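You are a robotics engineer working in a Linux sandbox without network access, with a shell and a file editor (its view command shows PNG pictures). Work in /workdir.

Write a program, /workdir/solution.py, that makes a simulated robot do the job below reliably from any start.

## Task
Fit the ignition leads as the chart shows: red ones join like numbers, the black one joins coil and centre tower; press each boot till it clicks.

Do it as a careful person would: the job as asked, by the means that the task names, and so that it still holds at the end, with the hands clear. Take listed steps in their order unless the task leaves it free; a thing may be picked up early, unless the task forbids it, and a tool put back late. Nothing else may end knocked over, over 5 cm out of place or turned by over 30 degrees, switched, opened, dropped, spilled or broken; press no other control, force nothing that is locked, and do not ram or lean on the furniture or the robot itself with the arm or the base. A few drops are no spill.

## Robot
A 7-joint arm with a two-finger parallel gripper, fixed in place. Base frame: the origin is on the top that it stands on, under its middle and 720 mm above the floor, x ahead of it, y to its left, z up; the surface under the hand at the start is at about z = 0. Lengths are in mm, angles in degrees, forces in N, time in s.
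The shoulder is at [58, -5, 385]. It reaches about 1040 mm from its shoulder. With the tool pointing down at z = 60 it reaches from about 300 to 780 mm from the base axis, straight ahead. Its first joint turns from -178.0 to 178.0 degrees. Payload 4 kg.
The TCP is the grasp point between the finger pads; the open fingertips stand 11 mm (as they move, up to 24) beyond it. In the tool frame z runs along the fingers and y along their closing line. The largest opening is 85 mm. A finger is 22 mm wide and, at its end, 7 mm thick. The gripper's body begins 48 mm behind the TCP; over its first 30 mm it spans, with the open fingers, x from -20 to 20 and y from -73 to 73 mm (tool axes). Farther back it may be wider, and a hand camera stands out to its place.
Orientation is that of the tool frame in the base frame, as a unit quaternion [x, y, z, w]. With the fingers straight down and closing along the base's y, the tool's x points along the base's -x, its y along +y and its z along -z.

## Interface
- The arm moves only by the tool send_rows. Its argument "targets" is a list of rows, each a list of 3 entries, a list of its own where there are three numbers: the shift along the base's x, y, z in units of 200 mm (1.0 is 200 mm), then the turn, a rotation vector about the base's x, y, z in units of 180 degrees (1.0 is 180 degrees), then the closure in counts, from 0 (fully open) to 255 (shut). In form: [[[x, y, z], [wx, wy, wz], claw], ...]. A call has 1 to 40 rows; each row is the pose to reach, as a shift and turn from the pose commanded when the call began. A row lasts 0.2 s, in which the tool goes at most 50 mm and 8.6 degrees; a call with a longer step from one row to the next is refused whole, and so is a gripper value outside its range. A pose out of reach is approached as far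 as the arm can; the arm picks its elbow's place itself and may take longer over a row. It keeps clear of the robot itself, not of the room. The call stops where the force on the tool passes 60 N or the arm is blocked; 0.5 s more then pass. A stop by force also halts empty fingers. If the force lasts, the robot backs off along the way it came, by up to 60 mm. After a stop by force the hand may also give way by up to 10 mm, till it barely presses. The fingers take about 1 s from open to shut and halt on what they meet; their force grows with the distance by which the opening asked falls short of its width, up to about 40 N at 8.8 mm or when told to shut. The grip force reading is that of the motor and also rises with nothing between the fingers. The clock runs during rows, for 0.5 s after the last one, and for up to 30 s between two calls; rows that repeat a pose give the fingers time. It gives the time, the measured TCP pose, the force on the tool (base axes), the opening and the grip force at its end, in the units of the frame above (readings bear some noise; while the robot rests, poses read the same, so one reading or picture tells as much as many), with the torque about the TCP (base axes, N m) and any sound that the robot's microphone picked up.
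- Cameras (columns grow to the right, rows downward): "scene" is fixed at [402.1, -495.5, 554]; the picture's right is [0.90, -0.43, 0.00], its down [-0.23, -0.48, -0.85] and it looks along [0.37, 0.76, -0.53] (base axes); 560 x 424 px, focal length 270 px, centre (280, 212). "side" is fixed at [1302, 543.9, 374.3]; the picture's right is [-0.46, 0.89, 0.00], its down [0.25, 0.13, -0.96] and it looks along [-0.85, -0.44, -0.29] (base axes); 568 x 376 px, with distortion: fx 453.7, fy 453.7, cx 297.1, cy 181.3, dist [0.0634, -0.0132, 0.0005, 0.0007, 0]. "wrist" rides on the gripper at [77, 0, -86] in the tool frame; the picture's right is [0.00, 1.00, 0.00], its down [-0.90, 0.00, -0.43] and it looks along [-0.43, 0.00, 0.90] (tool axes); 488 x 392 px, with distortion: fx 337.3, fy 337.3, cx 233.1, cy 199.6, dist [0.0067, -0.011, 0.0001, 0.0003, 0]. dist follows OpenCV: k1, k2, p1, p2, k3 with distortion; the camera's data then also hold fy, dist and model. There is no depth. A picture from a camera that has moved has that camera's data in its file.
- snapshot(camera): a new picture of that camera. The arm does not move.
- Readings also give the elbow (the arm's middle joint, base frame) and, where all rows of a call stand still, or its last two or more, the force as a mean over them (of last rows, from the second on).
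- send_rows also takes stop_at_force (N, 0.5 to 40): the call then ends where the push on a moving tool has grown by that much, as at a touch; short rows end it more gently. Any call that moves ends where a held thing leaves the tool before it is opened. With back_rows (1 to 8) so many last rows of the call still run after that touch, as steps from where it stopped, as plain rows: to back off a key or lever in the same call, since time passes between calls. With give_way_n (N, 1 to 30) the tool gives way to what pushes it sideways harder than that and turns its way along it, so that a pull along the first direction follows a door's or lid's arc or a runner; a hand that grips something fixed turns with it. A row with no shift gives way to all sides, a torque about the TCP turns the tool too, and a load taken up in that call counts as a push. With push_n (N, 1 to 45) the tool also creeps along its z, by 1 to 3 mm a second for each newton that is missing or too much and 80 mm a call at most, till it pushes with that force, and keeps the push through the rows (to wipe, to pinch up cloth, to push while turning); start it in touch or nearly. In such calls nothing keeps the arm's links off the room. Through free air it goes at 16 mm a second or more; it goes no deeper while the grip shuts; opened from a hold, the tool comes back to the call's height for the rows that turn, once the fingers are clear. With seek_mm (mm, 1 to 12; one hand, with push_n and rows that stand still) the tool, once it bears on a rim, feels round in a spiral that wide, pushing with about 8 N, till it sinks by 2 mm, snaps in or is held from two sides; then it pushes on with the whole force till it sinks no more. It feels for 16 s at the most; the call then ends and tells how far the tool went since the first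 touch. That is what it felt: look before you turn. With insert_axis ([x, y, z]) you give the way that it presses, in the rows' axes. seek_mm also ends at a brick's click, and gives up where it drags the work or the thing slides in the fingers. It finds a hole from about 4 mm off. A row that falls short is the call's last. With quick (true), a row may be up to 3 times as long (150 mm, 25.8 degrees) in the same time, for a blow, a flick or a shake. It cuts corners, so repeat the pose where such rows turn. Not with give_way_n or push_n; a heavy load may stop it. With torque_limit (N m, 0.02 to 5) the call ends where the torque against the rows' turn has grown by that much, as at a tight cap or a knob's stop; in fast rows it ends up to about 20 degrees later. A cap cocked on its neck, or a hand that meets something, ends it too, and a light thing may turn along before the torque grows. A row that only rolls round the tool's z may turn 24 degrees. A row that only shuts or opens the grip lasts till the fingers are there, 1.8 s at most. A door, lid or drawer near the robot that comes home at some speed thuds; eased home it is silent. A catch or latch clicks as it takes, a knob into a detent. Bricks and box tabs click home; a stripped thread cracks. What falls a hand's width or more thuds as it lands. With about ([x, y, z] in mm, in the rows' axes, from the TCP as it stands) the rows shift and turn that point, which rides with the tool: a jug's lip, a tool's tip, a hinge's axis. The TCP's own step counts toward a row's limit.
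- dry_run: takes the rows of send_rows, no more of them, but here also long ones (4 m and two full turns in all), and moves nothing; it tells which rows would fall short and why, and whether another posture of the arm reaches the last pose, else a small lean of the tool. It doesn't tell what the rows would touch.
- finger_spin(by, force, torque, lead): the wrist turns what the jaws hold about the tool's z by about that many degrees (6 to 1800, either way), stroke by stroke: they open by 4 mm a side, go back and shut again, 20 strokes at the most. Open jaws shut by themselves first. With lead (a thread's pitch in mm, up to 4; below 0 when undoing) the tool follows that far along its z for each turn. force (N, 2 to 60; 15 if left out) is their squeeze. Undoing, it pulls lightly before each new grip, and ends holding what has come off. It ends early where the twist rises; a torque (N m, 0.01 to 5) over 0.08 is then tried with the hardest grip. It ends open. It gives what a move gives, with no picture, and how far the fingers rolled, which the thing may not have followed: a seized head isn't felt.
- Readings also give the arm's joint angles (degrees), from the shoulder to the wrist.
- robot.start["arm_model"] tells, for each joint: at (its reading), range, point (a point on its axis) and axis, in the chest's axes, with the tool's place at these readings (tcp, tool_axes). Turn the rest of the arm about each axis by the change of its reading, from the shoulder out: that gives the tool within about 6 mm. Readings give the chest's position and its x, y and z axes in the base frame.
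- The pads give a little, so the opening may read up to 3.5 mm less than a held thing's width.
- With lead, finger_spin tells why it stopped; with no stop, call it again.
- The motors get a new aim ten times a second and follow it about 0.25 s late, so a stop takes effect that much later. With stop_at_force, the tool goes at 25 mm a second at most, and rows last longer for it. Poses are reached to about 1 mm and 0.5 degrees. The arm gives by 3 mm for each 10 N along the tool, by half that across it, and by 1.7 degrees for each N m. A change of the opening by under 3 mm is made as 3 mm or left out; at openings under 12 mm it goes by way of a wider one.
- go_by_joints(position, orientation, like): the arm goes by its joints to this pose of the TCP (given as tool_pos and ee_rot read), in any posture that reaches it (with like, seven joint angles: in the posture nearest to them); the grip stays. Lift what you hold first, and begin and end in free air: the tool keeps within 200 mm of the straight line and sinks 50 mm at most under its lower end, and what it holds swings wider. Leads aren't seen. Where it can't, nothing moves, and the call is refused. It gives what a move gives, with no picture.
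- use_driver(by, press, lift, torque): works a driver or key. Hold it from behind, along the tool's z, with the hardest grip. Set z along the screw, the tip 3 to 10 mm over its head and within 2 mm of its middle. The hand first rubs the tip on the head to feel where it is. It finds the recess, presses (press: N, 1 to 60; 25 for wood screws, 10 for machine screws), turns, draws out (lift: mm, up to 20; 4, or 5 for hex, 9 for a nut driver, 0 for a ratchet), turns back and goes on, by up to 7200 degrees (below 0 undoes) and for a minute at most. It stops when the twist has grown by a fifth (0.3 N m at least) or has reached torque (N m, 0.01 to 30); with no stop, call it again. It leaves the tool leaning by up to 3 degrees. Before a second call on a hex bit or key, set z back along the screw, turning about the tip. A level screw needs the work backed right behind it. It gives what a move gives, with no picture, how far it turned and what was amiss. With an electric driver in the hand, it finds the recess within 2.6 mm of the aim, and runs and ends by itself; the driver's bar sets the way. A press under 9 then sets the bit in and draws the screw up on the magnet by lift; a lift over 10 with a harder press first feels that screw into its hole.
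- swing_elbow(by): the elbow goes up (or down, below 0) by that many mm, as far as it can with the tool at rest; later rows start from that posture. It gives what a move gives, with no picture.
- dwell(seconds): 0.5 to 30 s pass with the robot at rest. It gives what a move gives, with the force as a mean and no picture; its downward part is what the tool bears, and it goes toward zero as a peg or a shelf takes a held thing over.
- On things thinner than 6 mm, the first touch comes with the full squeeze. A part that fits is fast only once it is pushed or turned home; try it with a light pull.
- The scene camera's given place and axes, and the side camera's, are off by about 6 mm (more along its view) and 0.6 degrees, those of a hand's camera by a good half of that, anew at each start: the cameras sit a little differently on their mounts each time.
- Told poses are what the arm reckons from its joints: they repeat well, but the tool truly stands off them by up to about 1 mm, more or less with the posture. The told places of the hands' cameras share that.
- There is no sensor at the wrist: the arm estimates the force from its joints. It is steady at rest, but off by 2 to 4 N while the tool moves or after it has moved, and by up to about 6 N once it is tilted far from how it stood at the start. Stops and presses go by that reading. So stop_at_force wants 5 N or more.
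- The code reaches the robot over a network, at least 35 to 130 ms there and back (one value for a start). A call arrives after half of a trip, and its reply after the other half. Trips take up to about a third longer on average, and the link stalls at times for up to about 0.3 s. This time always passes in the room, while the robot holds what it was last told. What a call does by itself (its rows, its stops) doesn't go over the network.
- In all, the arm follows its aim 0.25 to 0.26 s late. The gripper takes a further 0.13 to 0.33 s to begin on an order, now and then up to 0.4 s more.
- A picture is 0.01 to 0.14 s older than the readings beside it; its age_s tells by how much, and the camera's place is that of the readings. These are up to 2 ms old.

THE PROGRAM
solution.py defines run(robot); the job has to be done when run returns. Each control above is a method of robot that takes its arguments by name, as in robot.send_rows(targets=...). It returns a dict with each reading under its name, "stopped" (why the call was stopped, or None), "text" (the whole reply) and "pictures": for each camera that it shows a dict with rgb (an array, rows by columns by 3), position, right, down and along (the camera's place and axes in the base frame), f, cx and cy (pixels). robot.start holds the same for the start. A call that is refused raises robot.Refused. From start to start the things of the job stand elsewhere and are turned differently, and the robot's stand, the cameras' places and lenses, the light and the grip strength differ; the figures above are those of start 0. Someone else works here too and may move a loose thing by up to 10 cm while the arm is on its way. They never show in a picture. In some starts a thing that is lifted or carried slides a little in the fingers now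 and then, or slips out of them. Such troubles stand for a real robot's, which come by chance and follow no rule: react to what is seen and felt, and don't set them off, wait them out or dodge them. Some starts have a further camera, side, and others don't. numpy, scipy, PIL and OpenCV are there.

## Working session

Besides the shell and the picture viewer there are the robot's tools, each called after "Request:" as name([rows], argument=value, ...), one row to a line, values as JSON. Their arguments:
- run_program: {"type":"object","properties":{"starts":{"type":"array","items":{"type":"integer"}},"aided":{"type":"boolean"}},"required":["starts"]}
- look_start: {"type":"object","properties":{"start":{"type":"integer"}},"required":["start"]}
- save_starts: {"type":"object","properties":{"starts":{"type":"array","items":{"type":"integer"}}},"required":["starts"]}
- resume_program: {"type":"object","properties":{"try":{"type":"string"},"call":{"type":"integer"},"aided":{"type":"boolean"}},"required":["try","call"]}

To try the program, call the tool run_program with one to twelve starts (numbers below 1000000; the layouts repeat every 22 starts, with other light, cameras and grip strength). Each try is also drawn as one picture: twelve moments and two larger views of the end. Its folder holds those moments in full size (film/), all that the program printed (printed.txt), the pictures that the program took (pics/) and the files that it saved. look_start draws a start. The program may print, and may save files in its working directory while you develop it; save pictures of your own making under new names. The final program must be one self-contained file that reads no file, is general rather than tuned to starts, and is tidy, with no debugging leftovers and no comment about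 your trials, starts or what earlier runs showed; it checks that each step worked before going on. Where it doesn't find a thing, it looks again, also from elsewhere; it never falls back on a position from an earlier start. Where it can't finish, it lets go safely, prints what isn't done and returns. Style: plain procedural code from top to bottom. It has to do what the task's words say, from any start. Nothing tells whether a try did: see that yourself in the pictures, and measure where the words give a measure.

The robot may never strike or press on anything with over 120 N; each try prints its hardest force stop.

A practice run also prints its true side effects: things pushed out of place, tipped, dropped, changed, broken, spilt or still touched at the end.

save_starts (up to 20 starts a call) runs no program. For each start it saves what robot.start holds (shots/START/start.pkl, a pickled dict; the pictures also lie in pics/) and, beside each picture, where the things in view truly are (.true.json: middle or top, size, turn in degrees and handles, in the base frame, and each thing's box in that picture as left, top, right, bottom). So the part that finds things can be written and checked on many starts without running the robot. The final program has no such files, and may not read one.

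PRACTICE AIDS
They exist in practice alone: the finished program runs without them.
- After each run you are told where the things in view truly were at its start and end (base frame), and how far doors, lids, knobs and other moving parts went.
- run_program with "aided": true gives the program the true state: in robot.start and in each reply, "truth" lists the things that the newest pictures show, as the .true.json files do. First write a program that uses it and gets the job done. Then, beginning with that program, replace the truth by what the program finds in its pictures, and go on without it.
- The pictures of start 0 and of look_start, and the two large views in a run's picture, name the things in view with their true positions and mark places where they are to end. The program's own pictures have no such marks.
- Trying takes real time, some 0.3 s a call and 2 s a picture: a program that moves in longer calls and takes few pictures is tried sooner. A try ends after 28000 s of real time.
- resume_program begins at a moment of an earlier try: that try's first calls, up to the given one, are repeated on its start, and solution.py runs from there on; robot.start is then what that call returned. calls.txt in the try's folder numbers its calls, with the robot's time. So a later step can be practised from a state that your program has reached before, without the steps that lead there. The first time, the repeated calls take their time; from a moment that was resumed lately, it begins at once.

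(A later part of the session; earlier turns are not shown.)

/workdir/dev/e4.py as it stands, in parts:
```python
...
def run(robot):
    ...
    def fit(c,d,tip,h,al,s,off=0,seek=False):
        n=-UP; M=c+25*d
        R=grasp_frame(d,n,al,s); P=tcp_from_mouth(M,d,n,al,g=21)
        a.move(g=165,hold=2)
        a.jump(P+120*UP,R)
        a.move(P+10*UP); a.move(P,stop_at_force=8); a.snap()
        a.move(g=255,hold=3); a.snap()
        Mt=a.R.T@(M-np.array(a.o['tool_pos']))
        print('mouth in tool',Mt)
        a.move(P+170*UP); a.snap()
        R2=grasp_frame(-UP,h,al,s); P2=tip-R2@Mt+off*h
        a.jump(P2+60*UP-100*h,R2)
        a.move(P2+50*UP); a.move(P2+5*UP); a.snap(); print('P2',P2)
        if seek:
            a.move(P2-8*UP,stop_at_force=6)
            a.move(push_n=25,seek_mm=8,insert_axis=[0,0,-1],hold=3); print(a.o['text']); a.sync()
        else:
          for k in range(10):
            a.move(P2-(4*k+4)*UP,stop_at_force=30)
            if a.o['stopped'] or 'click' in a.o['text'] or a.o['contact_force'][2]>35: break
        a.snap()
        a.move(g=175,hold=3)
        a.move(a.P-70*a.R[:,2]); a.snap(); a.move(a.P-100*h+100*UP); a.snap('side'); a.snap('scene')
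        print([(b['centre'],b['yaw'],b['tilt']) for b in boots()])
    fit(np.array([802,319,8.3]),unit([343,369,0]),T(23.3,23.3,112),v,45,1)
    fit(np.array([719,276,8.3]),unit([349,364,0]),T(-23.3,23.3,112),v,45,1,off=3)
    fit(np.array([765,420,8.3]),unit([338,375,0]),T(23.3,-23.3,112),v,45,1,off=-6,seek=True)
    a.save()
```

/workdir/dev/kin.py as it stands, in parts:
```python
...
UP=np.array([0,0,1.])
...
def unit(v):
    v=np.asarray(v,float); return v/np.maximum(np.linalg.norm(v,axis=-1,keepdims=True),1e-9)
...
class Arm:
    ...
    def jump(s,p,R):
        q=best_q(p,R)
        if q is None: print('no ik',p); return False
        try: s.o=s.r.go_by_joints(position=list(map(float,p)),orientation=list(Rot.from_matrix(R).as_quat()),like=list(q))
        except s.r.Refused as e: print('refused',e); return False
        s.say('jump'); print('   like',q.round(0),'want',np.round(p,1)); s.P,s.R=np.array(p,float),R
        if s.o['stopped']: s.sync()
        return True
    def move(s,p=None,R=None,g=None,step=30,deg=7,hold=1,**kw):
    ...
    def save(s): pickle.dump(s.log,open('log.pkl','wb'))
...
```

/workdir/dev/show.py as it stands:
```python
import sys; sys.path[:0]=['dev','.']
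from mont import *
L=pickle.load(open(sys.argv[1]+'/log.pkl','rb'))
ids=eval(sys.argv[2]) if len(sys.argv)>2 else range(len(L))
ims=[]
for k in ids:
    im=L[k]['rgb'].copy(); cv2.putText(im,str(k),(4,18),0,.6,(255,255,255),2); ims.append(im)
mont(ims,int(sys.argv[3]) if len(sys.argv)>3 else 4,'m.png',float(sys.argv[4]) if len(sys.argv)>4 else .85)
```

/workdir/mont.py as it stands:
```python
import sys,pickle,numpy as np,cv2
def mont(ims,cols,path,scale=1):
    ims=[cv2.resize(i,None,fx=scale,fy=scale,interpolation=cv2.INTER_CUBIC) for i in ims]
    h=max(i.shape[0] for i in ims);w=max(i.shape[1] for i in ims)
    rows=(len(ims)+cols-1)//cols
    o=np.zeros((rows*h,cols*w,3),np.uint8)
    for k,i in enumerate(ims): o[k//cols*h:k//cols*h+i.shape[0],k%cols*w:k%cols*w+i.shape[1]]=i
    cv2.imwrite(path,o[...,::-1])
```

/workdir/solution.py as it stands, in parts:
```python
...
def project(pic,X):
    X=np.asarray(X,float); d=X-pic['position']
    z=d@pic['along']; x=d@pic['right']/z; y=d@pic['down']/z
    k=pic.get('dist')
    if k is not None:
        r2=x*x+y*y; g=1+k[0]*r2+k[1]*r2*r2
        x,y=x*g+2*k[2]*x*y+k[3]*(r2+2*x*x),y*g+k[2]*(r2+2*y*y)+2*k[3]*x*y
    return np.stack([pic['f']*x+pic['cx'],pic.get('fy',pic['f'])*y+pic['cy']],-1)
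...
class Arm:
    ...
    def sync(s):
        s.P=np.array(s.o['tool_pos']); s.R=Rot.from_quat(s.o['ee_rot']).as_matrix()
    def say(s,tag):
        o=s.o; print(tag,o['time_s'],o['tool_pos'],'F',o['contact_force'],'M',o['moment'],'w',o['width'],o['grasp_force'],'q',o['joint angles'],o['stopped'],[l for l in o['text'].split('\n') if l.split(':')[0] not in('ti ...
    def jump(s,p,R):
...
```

```bash
cd /workdir; python3 - <<'E'
s=open('dev/e4.py').read()
s=s.replace("a.jump(P2+60*UP-100*h,R2)","a.move(P2+60*UP-100*h,R2,step=45,deg=8)")
s=s[:s.index('    fit(np.array([802')]+'''    fit(np.array([719,276,8.3]),unit([349,364,0]),T(23.3,23.3,112),v,45,1)
    fit(np.array([802,319,8.3]),unit([343,369,0]),T(-125,0,92.5),v,30,1,off=-4)
    fit(np.array([765,420,8.3]),unit([338,375,0]),T(23.3,-23.3,112),v,20,1,off=0)
    a.save()
'''
s=s.replace("> 35",">45").replace("[2]>35","[2]>42").replace("range(10)","range(12)")
open('dev/e5.py','w').write(s)
E
cat dev/kin.py dev/e5.py > solution.py
```

```text
(no output)
```

Request:
run_program(starts=[0], aided=true)

```text
start 0: the program ran to its end; ended at 111 s after 92 calls; force stops 0; side effects: none; picture: runs/009_start0/film.png
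truly, at the start (base frame, mm): red ignition lead middle [631.0, 135.0, 4.0]; red lead boot middle [459.0, -50.0, 8.0], turned 137.0 degrees; red lead boot middle [802.0, 319.0, 8.0], turned 137.0 degrees; red ignition lead middle [544.0, 94.0, 4.0]; red lead boot middle [370.0, -88.0, 8.0], turned 136.0 degrees; red lead boot middle [719.0, 276.0, 8.0], turned 136.0 degrees; red ignition lead middle [596.0, 233.0, 4.0]; red lead boot middle [427.0, 45.0, 8.0], turned 138.0 degrees; red lead boot middle [765.0, 420.0, 8.0], turned 138.0 degrees; red ignition lead middle [438.0, 142.0, 4.0]; red lead boot middle [245.0, -20.0, 8.0], turned 130.0 degrees; red lead boot middle [630.0, 305.0, 8.0], turned 130.0 degrees; black ignition lead middle [559.0, 271.0, 5.0]; black lead boot middle [439.0, 169.0, 8.0], turned 130.0 degrees; black lead boot middle [678.0, 372.0, 8.0], turned 130.0 degrees
truly, at the end (base frame, mm): red ignition lead middle [550.0, 161.0, 100.0]; red lead boot middle [709.0, 94.0, -67.0], turned 9.0 degrees; red lead boot middle [386.0, 245.0, 106.0], turned -20.0 degrees; red ignition lead middle [411.0, 206.0, 144.0]; red lead boot middle [361.0, 4.0, 20.0], turned 180.0 degrees; red lead boot middle [469.0, 369.0, 119.0], turned -13.0 degrees; red ignition lead middle [389.0, 148.0, 42.0]; red lead boot middle [403.0, -71.0, 8.0], turned -149.0 degrees; red lead boot middle [528.0, 326.0, 88.0], turned 14.0 degrees; red ignition lead middle [438.0, 142.0, 4.0]; red lead boot middle [245.0, -20.0, 8.0], turned 130.0 degrees; red lead boot middle [630.0, 305.0, 8.0], turned 130.0 degrees; black ignition lead middle [559.0, 271.0, 5.0]; black lead boot middle [439.0, 169.0, 8.0], turned 130.0 degrees; black lead boot middle [678.0, 372.0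, 8.0], turned 130.0 degrees; lead chart middle [254.0, 439.0, 133.0], turned 42.0 degrees
97.2] F [0.1, 0.9, -0.6] M [-0.15, 0.06, 0.04] w 16.9 39.7 q [27.2, 80.5, 1.2, 2.2, -9.6, 83.1, 15.5] None ['out of reach, approached as far as the arm can: row 2 (row 2: joint 4 at its end (1 is at the shoulder); short by 14.0 mm and 8.0 degrees)']
move 95.1 [514.7, 324.4, 187.9] F [-0.5, 0.2, -1.2] M [-0.04, -0.27, 0.07] w 16.9 39.9 q [29.1, 38.9, -3.6, 97.6, -9.8, 29.4, 19.0] None []
move 96.3 [514.5, 324.2, 142.8] F [-0.4, 0.5, -0.6] M [-0.12, -0.24, 0.0] w 16.9 40.0 q [28.4, 43.7, -4.6, 99.2, -10.0, 23.1, 20.1] None []
P2 [515.11938674 324.42920332 138.0628994 ]
move 97.6 [515.9, 323.3, 134.9] F [1.4, -1.0, 2.7] M [-0.33, -0.13, -0.09] w 16.9 39.9 q [28.2, 44.6, -4.7, 99.2, -10.0, 22.0, 20.2] None []
move 98.6 [516.6, 322.6, 132.5] F [0.5, -2.4, 5.9] M [-0.2, -0.23, 0.08] w 16.9 39.9 q [28.0, 44.9, -5.0, 99.3, -10.0, 21.7, 20.4] None []
move 99.6 [516.7, 322.6, 132.5] F [-1.8, -4.7, 11.7] M [-0.19, -0.11, 0.1] w 16.9 39.7 q [27.8, 45.0, -5.1, 99.1, -10.0, 21.9, 20.6] None []
move 100.7 [516.7, 322.6, 132.4] F [-3.9, -6.5, 18.7] M [-0.15, 0.03, 0.15] w 16.9 39.3 q [27.5, 45.0, -5.4, 99.1, -10.0, 21.9, 20.8] None []
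move 101.7 [516.7, 322.4, 132.4] F [-5.6, -7.0, 25.2] M [0.02, 0.21, 0.07] w 16.9 39.2 q [26.7, 45.0, -6.2, 99.7, -10.1, 20.9, 21.3] None []
move 102.7 [516.8, 322.4, 132.3] F [-8.7, -10.3, 32.6] M [0.02, 0.38, 0.12] w 16.4 40.4 q [26.4, 45.1, -6.4, 99.5, -10.1, 21.2, 21.5] None []
move 103.7 [516.9, 322.4, 132.2] F [-9.8, -10.8, 38.9] M [0.07, 0.49, 0.11] w 16.4 39.9 q [26.0, 45.1, -6.8, 99.6, -10.2, 20.9, 21.7] None []
move 104.7 [516.9, 322.3, 132.2] F [-11.9, -12.6, 45.8] M [0.13, 0.64, 0.14] w 16.4 39.6 q [25.7, 45.2, -7.2, 99.6, -10.2, 20.9, 21.9] None []
move 107.5 [516.4, 321.2, 131.8] F [0.9, -2.0, -0.9] M [-0.08, 0.0, 0.01] w 27.3 0.1 q [25.5, 45.1, -7.3, 99.8, -10.0, 20.9, 22.0] None ['mean force: [1.05, -1.52, -0.56]']
move 108.9 [504.1, 307.1, 172.9] F [-1.2, 0.1, -0.7] M [-0.06, -0.21, 0.05] w 26.8 0.1 q [26.5, 38.8, -5.7, 102.3, -9.3, 24.6, 20.4] None []
move 110.8 [575.9, 236.7, 273.3] F [0.6, -0.6, -0.7] M [0.02, 0.03, 0.02] w 26.8 0.0 q [14.5, 33.5, -7.1, 88.8, -8.5, 45.1, 28.3] None []
[([709.0, 94.0, -67.0], 9.0, 32), ([386.0, 245.0, 106.0], -20.0, 16), ([361.0, 4.0, 20.0], 180.0, 59), ([469.0, 369.0, 119.0], -13.0, 1), ([403.0, -71.0, 8.0], -149.0, 91), ([528.0, 326.0, 88.0], 14.0, 89), ([245.0, -20.0, 8.0], 130.0, 90), ([630.0, 305.0, 8.0], 130.0, 90), ([439.0, 169.0, 8.0], 130.0, 90), ([678.0, 372.0, 8.0], 130.0, 90)]
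```

```bash
cd /workdir; d=$(ls -d runs/* | tail -1); python3 dev/show.py $d "[3,4,5,6,12,13,14,15,21,22,23,24,25]" 5 .7
```

```text
(no output)
```

View /workdir/m.png

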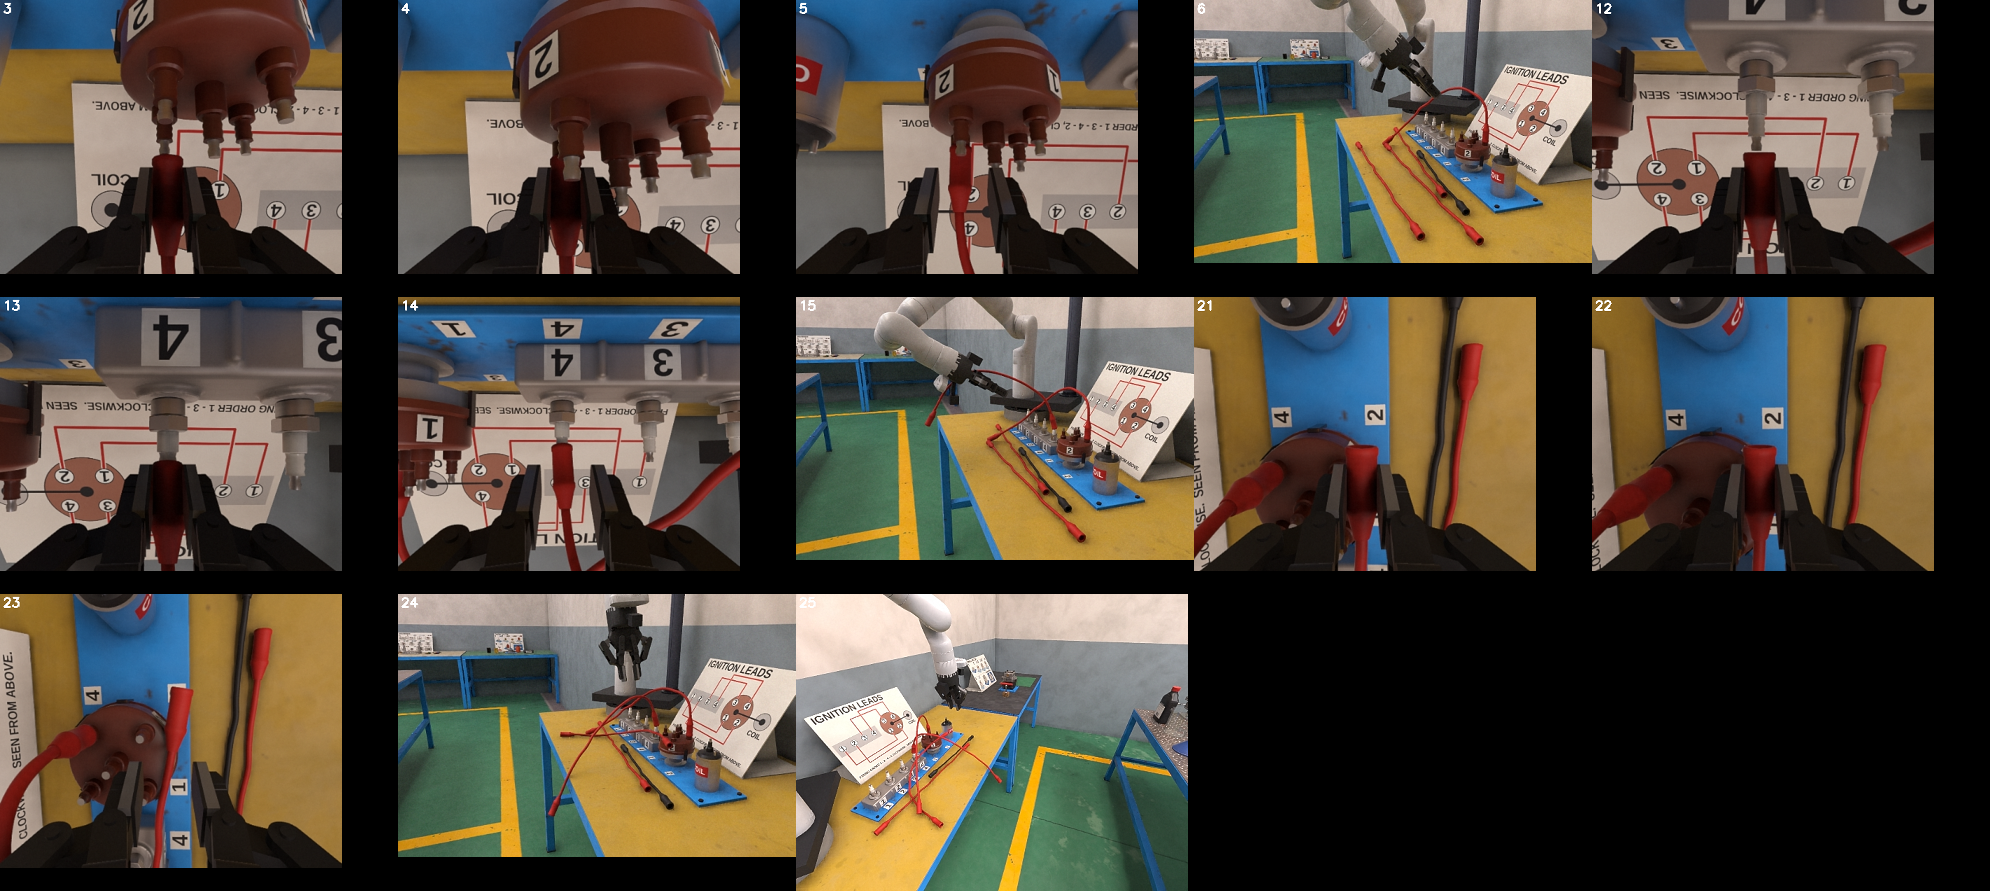

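```bash
cd /workdir; d=$(ls -d runs/* | tail -1); grep -v like $d/printed.txt | sed 's/q \[[^]]*\]//; s/M \[[^]]*\]//' | grep -A14 -E "^P2" | cut -c1-200; grep '^\[(' $d/printed.txt | tail -1
```

```text
P2 [480.22587476 357.68912453 141.68371961]
move 25.1 [480.5, 358.4, 137.8] F [0.2, 2.7, -1.2]  w 16.4 39.7  None []
move 26.1 [481.1, 358.8, 135.7] F [0.7, 4.2, 1.4]  w 16.4 39.7  None []
move 27.1 [481.0, 358.5, 131.9] F [0.0, 4.7, 1.8]  w 16.4 39.4  None []
move 28.2 [481.4, 358.8, 130.1] F [-1.7, 2.3, 6.2]  w 16.4 39.6  None []
move 29.2 [481.5, 358.8, 129.1] F [-2.0, 2.4, 10.1]  w 16.4 40.1  None []
move 30.2 [481.4, 358.8, 127.6] F [-3.1, 1.8, 15.1]  w 16.4 39.5  None []
move 31.2 [481.5, 359.0, 127.3] F [-4.9, 0.3, 22.2]  w 16.4 39.9  None []
move 32.2 [481.7, 359.4, 125.8] F [-4.6, 0.0, 26.3]  w 16.4 39.6  None []
move 33.2 [481.9, 359.4, 125.1] F [-5.2, -1.3, 32.1]  w 16.4 39.9  None ['heard: snap']
move 34.2 [481.9, 359.5, 124.6] F [-5.1, -2.3, 37.5]  w 16.4 39.7  None []
move 35.2 [482.0, 359.6, 124.2] F [-6.9, -4.2, 44.8]  w 16.4 39.6  None []
move 38.0 [484.9, 363.3, 124.0] F [7.7, 9.3, -4.8]  w 25.2 0.0  None ['mean force: [5.71, 7.5, -3.75]']
move 39.5 [515.5, 322.9, 147.3] F [0.3, -0.8, -2.0]  w 26.8 0.0  None []
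move 41.4 [587.1, 252.2, 247.5] F [-0.3, -0.7, -1.2]  w 26.8 0.1  None []
--
P2 [397.43957955 232.35569449 119.12268192]
move 63.5 [397.7, 231.7, 122.5] F [-0.6, -2.3, 14.0]  w 16.9 40.0  None []
move 64.5 [397.9, 231.9, 122.3] F [-1.6, -3.2, 20.4]  w 16.9 39.8  None []
move 65.5 [398.2, 232.1, 122.1] F [-1.4, -4.9, 28.9]  w 16.9 39.6  None []
move 66.5 [399.4, 232.1, 120.7] F [1.2, -6.7, 35.1]  w 16.4 39.7  None []
move 67.5 [400.2, 231.7, 107.9] F [3.2, -2.7, 17.2]  w 16.9 40.0  None []
move 68.5 [400.1, 231.9, 107.5] F [2.3, -3.9, 25.3]  w 16.9 39.7  None []
move 69.5 [400.1, 232.0, 107.2] F [1.5, -4.9, 31.2]  w 16.9 39.9  None []
move 70.6 [399.8, 232.3, 106.1] F [-0.6, -5.3, 38.0]  w 16.9 39.3  None []
move 71.6 [399.2, 232.9, 102.7] F [-0.1, -5.3, 39.6]  w 16.9 39.6  None []
move 72.6 [398.5, 233.6, 100.7] F [-1.8, -5.3, 42.6]  w 16.4 39.7  None []
move 75.4 [398.3, 233.7, 100.4] F [0.4, 0.4, -1.4]  w 26.8 0.0  None ['mean force: [0.34, 0.48, -1.06]']
move 76.8 [440.1, 189.9, 114.1] F [-0.6, 1.4, -1.0]  w 26.8 0.1  None []
move 78.7 [511.3, 119.9, 214.1] F [-0.3, 0.7, -2.6]  w 26.8 0.0  None []
[([600.0, -76.0, 142.0], -50.0, 40), ([385.0, 244.0, 106.0], -21.0, 15), ([382.0, 35.0, 20.0], -175.0, 59), ([470.0, 370.0, 119.0], -13.0, 1), ([427.0, 45.0, 8.0], 138.0, 90), ([765.0, 420.0, 8.0], 13
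--
P2 [515.11938674 324.42920332 138.0628994 ]
move 97.6 [515.9, 323.3, 134.9] F [1.4, -1.0, 2.7]  w 16.9 39.9  None []
move 98.6 [516.6, 322.6, 132.5] F [0.5, -2.4, 5.9]  w 16.9 39.9  None []
move 99.6 [516.7, 322.6, 132.5] F [-1.8, -4.7, 11.7]  w 16.9 39.7  None []
move 100.7 [516.7, 322.6, 132.4] F [-3.9, -6.5, 18.7]  w 16.9 39.3  None []
move 101.7 [516.7, 322.4, 132.4] F [-5.6, -7.0, 25.2]  w 16.9 39.2  None []
move 102.7 [516.8, 322.4, 132.3] F [-8.7, -10.3, 32.6]  w 16.4 40.4  None []
move 103.7 [516.9, 322.4, 132.2] F [-9.8, -10.8, 38.9]  w 16.4 39.9  None []
move 104.7 [516.9, 322.3, 132.2] F [-11.9, -12.6, 45.8]  w 16.4 39.6  None []
move 107.5 [516.4, 321.2, 131.8] F [0.9, -2.0, -0.9]  w 27.3 0.1  None ['mean force: [1.05, -1.52, -0.56]']
move 108.9 [504.1, 307.1, 172.9] F [-1.2, 0.1, -0.7]  w 26.8 0.1  None []
move 110.8 [575.9, 236.7, 273.3] F [0.6, -0.6, -0.7]  w 26.8 0.0  None []
[([709.0, 94.0, -67.0], 9.0, 32), ([386.0, 245.0, 106.0], -20.0, 16), ([361.0, 4.0, 20.0], 180.0, 59), ([469.0, 369.0, 119.0], -13.0, 1), ([403.0, -71.0, 8.0], -149.0, 91), ([528.0, 326.0, 88.0], 14.0
[([709.0, 94.0, -67.0], 9.0, 32), ([386.0, 245.0, 106.0], -20.0, 16), ([361.0, 4.0, 20.0], 180.0, 59), ([469.0, 369.0, 119.0], -13.0, 1), ([403.0, -71.0, 8.0], -149.0, 91), ([528.0, 326.0, 88.0], 14.0, 89), ([245.0, -20.0, 8.0], 130.0, 90), ([630.0, 305.0, 8.0], 130.0, 90), ([439.0, 169.0, 8.0], 130.0, 90), ([678.0, 372.0, 8.0], 130.0, 90)]
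```

```bash
mkdir -p /workdir/src; cd /workdir; cat > src/a_base.py <<'E'
"""Fit four red ignition leads and the black coil lead, pressing each boot on till it clicks.

Lengths are in mm and angles in degrees. Board frame: the origin is on the bench under the middle
of the distributor cap, u runs from the plugs to the coil, v from the front to the chart.
"""
from types import SimpleNamespace

import cv2
import numpy as np
from scipy.optimize import least_squares
from scipy.spatial import cKDTree
from scipy.spatial.transform import Rotation

UP = np.array([0.0, 0.0, 1.0])
TOOL_DOWN = np.diag([1.0, -1.0, -1.0])

# The engine board, in its own frame.
TERMINALS = {
    "plug 1": (-341, 0, 93), "plug 2": (-269, 0, 93), "plug 3": (-197, 0, 93), "plug 4": (-125, 0, 93),
    "tower 1": (-23.3, -23.3, 112), "tower 2": (23.3, -23.3, 112),
    "tower 3": (-23.3, 23.3, 112), "tower 4": (23.3, 23.3, 112),
    "centre tower": (0, 0, 119), "coil": (145, 0, 127)}
PLATE_TOP = 6.0
LABELS = [(u, -47, 12) for u in (-341, -269, -197, -125)] + [(u, v, 10) for u in (-54.5, 54.5) for v in (-48, 48)]
BOXES = [((-405, -62, 0), (211, 62, PLATE_TOP)), ((-377, -29, 0), (-89, 29, 42))]
CYLINDERS = [(0, 0, 47, 35, 86), (0, 0, 28, 0, 35), (145, 0, 28, 0, 102)]


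# ---------------------------------------------------------------- geometry

def norm(v):
    return np.sqrt((v * v).sum(-1))


def unit(v):
    v = np.asarray(v, float)
    return v / np.maximum(norm(v), 1e-9)[..., None]


def wrap(angle):
    return (angle + 180) % 360 - 180


def turn(rotvec):
    rotvec = np.asarray(rotvec, float)
    return Rotation.from_rotvec(rotvec.reshape(-1, 3)).as_matrix().reshape(rotvec.shape[:-1] + (3, 3))


def turn_between(r_from, r_to):
    r = r_to @ np.swapaxes(r_from, -1, -2)
    return Rotation.from_matrix(r.reshape(-1, 3, 3)).as_rotvec().reshape(r.shape[:-2] + (3,))


def apply(r, v):
    return (r @ v[..., None])[..., 0]


def yawed(angle):
    return turn(np.radians(angle)[..., None] * UP)


def across(axis):
    """Two unit vectors square to the axis and to each other; the first is level."""
    first = unit(np.cross(axis, [1e-4, 2e-4, 1.0]))
    return first, np.cross(axis, first)


def grid(*ranges):
    return np.stack(np.meshgrid(*ranges, indexing="ij"), -1).reshape(-1, len(ranges)).astype(float)


def to_base(job, points):
    return np.asarray(points, float) @ job.axes.T + job.origin


def to_board(job, points):
    return (points - job.origin) @ job.axes


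def lean_and_roll(r):
    """Split a tool orientation into its lean from straight down and its roll about the vertical."""
    axis = np.cross(-UP, r[..., 2])
    lean = unit(axis) * np.arctan2(norm(axis), -r[..., 2, 2])[..., None]
    x = apply(turn(-lean), r[..., 0])
    return lean, np.degrees(np.arctan2(x[..., 1], x[..., 0]))


def sweep(p0, r0, p1, r1, steps, long_way=0):
    """Poses from one (left out) to another; the steps make the first axis."""
    (lean0, roll0), (lean1, roll1) = lean_and_roll(r0), lean_and_roll(r1)
    roll = wrap(roll1 - roll0)
    roll = roll - 360 * np.sign(roll) * long_way
    shape = np.broadcast_shapes(p0.shape[:-1], p1.shape[:-1], roll.shape)
    t = (np.arange(1, steps + 1) / steps).reshape((-1,) + (1,) * len(shape)) + np.zeros(shape)
    return (p0 + t[..., None] * (p1 - p0),
            turn(lean0 + t[..., None] * (lean1 - lean0)) @ yawed(roll0 + t * roll) @ TOOL_DOWN)


# ---------------------------------------------------------------- the arm

def read_arm(start):
    model = start["arm_model"]
    chest, axes = np.array(start["chest position"]), unit(model["axis"])
    skews = np.array([np.cross(np.eye(3), a) for a in axes])
    return SimpleNamespace(at=np.array(model["at"]), limits=np.array(model["range"]), axes=axes, skews=skews,
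                           points=np.array(model["point"]) + chest, tcp=np.array(model["tcp"]) + chest,
                           tool=np.array(model["tool_axes"]).T)


def forward(arm, joints):
    """Tool pose, joint points and joint axes for many postures."""
    change = np.radians(joints - arm.at)[..., None, None]
    turns = np.eye(3) + np.sin(change) * arm.skews + (1 - np.cos(change)) * (arm.skews @ arm.skews)
    r, points, axes = turns[:, 0], [np.broadcast_to(arm.points[0], (len(joints), 3))], [turns[:, 0] @ arm.axes[0]]
    for j in range(1, 7):
        points.append(points[-1] + r @ (arm.points[j] - arm.points[j - 1]))
        axes.append(r @ arm.axes[j])
        r = r @ turns[:, j]
    return points[-1] + r @ (arm.tcp - arm.points[6]), r @ arm.tool, np.stack(points, 1), np.stack(axes, 1)


def follow(arm, joints, ps, rs):
    """Predict the arm along paths, as it moves its joints least. Gives the last postures, the
    least room to a joint limit (below 0 when out of reach) and points on the upper arm and forearm."""
    joints = joints + np.zeros((ps.shape[1], 7))
    room, links = np.full(len(joints), 99.0), []
    for p_want, r_want in zip(ps, rs):
        for _ in range(3):
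            p, r, points, axes = forward(arm, joints)
            error = np.concatenate([(p_want - p) / 1000, np.cross(r, r_want, axis=1).sum(2) / 2], 1)
            rates = np.concatenate([np.cross(axes, p[:, None] - points) / 1000, axes], 2)
            step = apply(rates, np.linalg.solve(np.swapaxes(rates, 1, 2) @ rates + 2e-5 * np.eye(6), error[..., None])[..., 0])
            joints = joints + np.degrees(step / np.maximum(1, np.abs(step).max(1, keepdims=True) / 0.4))
        room = np.minimum(room, np.minimum(joints - arm.limits[:, 0], arm.limits[:, 1] - joints).min(1))
        room[norm(error[:, :3]) > 0.006] = -50
        links.append(np.stack([points[:, 2], points[:, 3], (points[:, 3] + points[:, 5]) / 2], 1))
    return joints, room, np.array(links)


def note_reply(job, reply):
    job.reply = reply
    job.joints = np.array(reply["joint angles"])
    job.at = np.array(reply["tool_pos"])
    job.at_r = Rotation.from_quat(reply["ee_rot"]).as_matrix()
    job.force = np.array(reply.get("mean force", reply["contact_force"]))
    job.heard = "snap" in reply["text"] or "click" in reply["text"]
    return not reply["stopped"] and "out of reach" not in reply["text"]


def rows_for(job, ps, rs):
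    count = float(np.clip(round(254 - 3 * job.opening), 0, 255)) if job.opening > 0 else 255.0
    return [[((p - job.p) / 200).tolist(), (turn_between(job.r, r) / np.pi).tolist(), count] for p, r in zip(ps, rs)]


def send(job, ps, rs, **options):
    """Run through these poses, a row each. False if the arm was stopped or fell short."""
    while len(ps):
        far = np.flatnonzero(norm(turn_between(job.r, rs[:40])) > 2.9)
        n = far[0] if len(far) else min(40, len(ps))
        if not note_reply(job, job.robot.send_rows(targets=rows_for(job, ps[:n], rs[:n]), **options)):
            job.p, job.r = job.at, job.at_r
            return False
        job.p, job.r, ps, rs = ps[n - 1], rs[n - 1], ps[n:], rs[n:]
    return True


def glide(job, waypoints, pace=1.0, long_way=0, **options):
    """Move through (position, orientation) waypoints at a share of the top speed, and settle."""
    p, r, ps, rs = job.p, job.r, [], []
    for k, (p_next, r_next) in enumerate(waypoints):
        way = long_way if k == len(waypoints) // 2 else 0
        swing = np.degrees(norm(turn_between(*[np.concatenate([r[None], sweep(p, r, p_next, r_next, 24, way)[1]])[s]
                                               for s in (slice(0, -1), slice(1, None))]))).max() * 24
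        leg = sweep(p, r, p_next, r_next, int(max(norm(p_next - p) / 48, swing / 8.3) / pace) + 1, way)
        ps.append(leg[0])
        rs.append(leg[1])
        p, r = p_next, r_next
    return send(job, np.concatenate(ps + [p[None]]), np.concatenate(rs + [r[None]]), **options)


def shift(job, by, pace=1.0, **options):
    return glide(job, [(job.p + by, job.r)], pace, **options)


def set_fingers(job, opening):
    job.opening = opening
    send(job, np.array([job.p] * 2), np.array([job.r] * 2))


# ---------------------------------------------------------------- pictures

def as_view(picture):
    dist = picture.get("dist")
    return SimpleNamespace(rgb=picture["rgb"], eye=np.array(picture["position"], float),
                           axes=np.stack([picture["right"], picture["down"], picture["along"]], 1),
                           focal=(picture["f"], picture.get("fy", picture["f"])), centre=(picture["cx"], picture["cy"]),
                           dist=[0, 0, 0, 0] if dist is None else [float(k) for k in dist])


def remounted(view, error):
    """The view with its camera shifted (mm) and turned (mrad) in its own axes."""
    return SimpleNamespace(**{**vars(view), "eye": view.eye + view.axes @ error[:3],
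                              "axes": view.axes @ turn(error[3:] / 1000)})


def project(view, points):
    """Pixel columns, rows and depths of points."""
    local = (points.reshape(-1, 3) - view.eye).astype(np.float32) @ view.axes.astype(np.float32)
    depth = np.maximum(local[:, 2], 1e-3)
    x, y = local[:, 0] / depth, local[:, 1] / depth
    k1, k2, p1, p2 = view.dist[:4]
    r2 = np.minimum(x * x + y * y, 2)
    gain = 1 + r2 * (k1 + k2 * r2)
    x, y = x * gain + 2 * p1 * x * y + p2 * (r2 + 2 * x * x), y * gain + p1 * (r2 + 2 * y * y) + 2 * p2 * x * y
    return [a.reshape(points.shape[:-1]) for a in (view.focal[0] * x + view.centre[0], view.focal[1] * y + view.centre[1], depth)]


def lookup(image, cols, rows, outside=0.0):
    """Values of an image between its pixels."""
    count = cols.size
    maps = np.zeros((2, (count // 1024 + 1) * 1024), np.float32)
    maps[0, :count], maps[1, :count] = cols.ravel(), rows.ravel()
    maps = np.clip(maps, -9, 9999).reshape(2, -1, 1024)
    values = cv2.remap(image, maps[0], maps[1], cv2.INTER_LINEAR, borderValue=(outside,) * 4)
    return values.reshape((-1,) + image.shape[2:])[:count].reshape(cols.shape + image.shape[2:])


def sample(view, image, points, outside=0.0):
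    return lookup(image, *project(view, points)[:2], outside)


def ramp(value, zero, one):
    return np.clip((value - zero) / (one - zero), 0, 1)


def channels(view, blur=0.6):
    return cv2.split(cv2.GaussianBlur(view.rgb.astype(np.float32), (0, 0), blur) + 4)


def rough_colours(view):
    """How blue, how yellow and how red or brown each pixel is, from 0 to 1."""
    r, g, b = channels(view)
    return (ramp(b / r, 1.35, 1.75) * ramp(b / g, 1.05, 1.2),
            ramp(g / b, 1.25, 1.5) * ramp(r / g, 0.95, 1.05) * ramp(r / g, 1.9, 1.7),
            ramp(r / g, 1.55, 1.85) * ramp(g / b, 1.9, 1.6))


def camera_pose(job, eye, target, top):
    """Tool pose that puts the hand camera at eye, looking at target, with `top` up in the picture."""
    along = unit(target - eye)
    right = unit(np.cross(along, top))
    r = np.stack([right, np.cross(along, right), along], -1) @ job.camera_r.T
    return eye - r @ job.camera_p, r


# ---------------------------------------------------------------- finding the board

def search_board(views):
    """Best match of a blue plate with a brown cap on a yellow bench: (score, x, y, yaw)."""
    cell = 8
    xs, ys = np.meshgrid(np.arange(-900, 1100, cell), np.arange(-1000, 1000, cell))
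    plane = np.stack([xs, ys, np.full(xs.shape, PLATE_TOP)], -1)
    plate_like, cap_like = 0, 0
    for view in views:
        blue, yellow, brown = rough_colours(view)
        plate_like = plate_like + sample(view, blue - yellow / 2, plane)
        cap_like = cap_like + sample(view, brown, plane + 66 * UP)
    a, b = np.meshgrid(*[np.arange(-56, 57) * cell] * 2)
    disc = np.float32(np.hypot(a, b) < 40)
    cap_like = cv2.filter2D(cap_like, -1, disc / disc.sum())
    best = (-9, 0, 0, 0)
    for yaw in range(0, 360, 3):
        c, s = np.cos(np.radians(yaw)), np.sin(np.radians(yaw))
        u, v = a * c + b * s, b * c - a * s
        beyond = np.maximum(np.abs(u + 97) - 308, np.abs(v) - 62)
        bare = np.float32((beyond < 0) & ((u > -85) | (np.abs(v) > 30)) & (np.hypot(u, v) > 45))
        rim = np.float32((beyond > 4) & (beyond < 36))
        score = cv2.filter2D(plate_like, -1, bare / bare.sum() - rim / rim.sum()) + 0.6 * cap_like
        k = score.argmax()
        best = max(best, (score.flat[k], xs.flat[k], ys.flat[k], yaw))
    return best


def place_board(job, x, y, yaw):
    job.origin, job.axes, job.yaw = np.array([x, y, 0.0]), yawed(yaw), yaw
E
cat > dev/survey1.py <<'E'

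import pickle
def run(robot):
    job=SimpleNamespace(robot=robot,arm=read_arm(robot.start),opening=85)
    note_reply(job,robot.start); job.p,job.r=job.at,job.at_r
    w=as_view(robot.start['pictures']['wrist'])
    job.camera_p,job.camera_r=job.r.T@(w.eye-job.p),job.r.T@w.axes
    b=search_board([as_view(p) for p in robot.start['pictures'].values()]); print(b)
    place_board(job,*b[1:])
    front=-job.axes[:,1]
    log=[]
    def go(p,r):
        best=None
        for lw in (0,1):
            ps,rs=sweep(job.p,job.r,p[None],r[None],30,lw)
            q,room,_=follow(job.arm,job.joints,ps,rs)
            if best is None or room[0]>best[0]+10: best=(room[0],lw,q[0])
        ok=glide(job,[(p,r)],long_way=best[1]); print(ok,best[0].round(),best[1],best[2].round(),job.joints,job.reply['time_s'])
    p=to_base(job,(-80,-200,420)); az=np.degrees(np.arctan2(p[1],p[0]-60))
    r=yawed(job.yaw-90)@TOOL_DOWN
    shift(job,UP*(420-job.p[2]))
    go(p,r)
    q0=np.array([az,30,0,90,0,60,0.]); p0,r0,_,_=forward(job.arm,q0[None])
    q=follow(job.arm,q0,*sweep(p0,r0,p[None],r0,10))[0][0]
    q[6]=wrap(job.yaw-90-lean_and_roll(r0)[1][0]); print('home',q.round(),job.joints)
    try:
        note_reply(job,robot.go_by_joints(position=p.tolist(),orientation=Rotation.from_matrix(r).as_quat().tolist(),like=q.tolist())); job.p,job.r=p,r
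    except robot.Refused as e: print(e)
    print(job.joints,job.reply['time_s'])
    for eye,at,top in (((-80,-330,480),(-80,-90,0),-90),((-280,-150,520),(-150,-100,0),-90),((-80,-10,560),(-80,-80,0),-90),((120,-150,520),(-10,-100,0),-90),
                       ((20,-60,350),(-20,-10,0),-30),((-10,-200,270),(-40,0,40),-90),((-200,-60,350),(-150,-10,0),-150)):
        go(*camera_pose(job,to_base(job,eye),to_base(job,at),yawed(job.yaw+top)[:,0]))
        o=robot.snapshot(camera='wrist'); log.append(dict(o['pictures']['wrist'],P=job.at,R=job.at_r,truth=o.get('truth')))
    pickle.dump(log,open('log.pkl','wb')); pickle.dump(b,open('b.pkl','wb'))
E
cat src/a_base.py dev/survey1.py > solution.py
```

```text
(no output)
```

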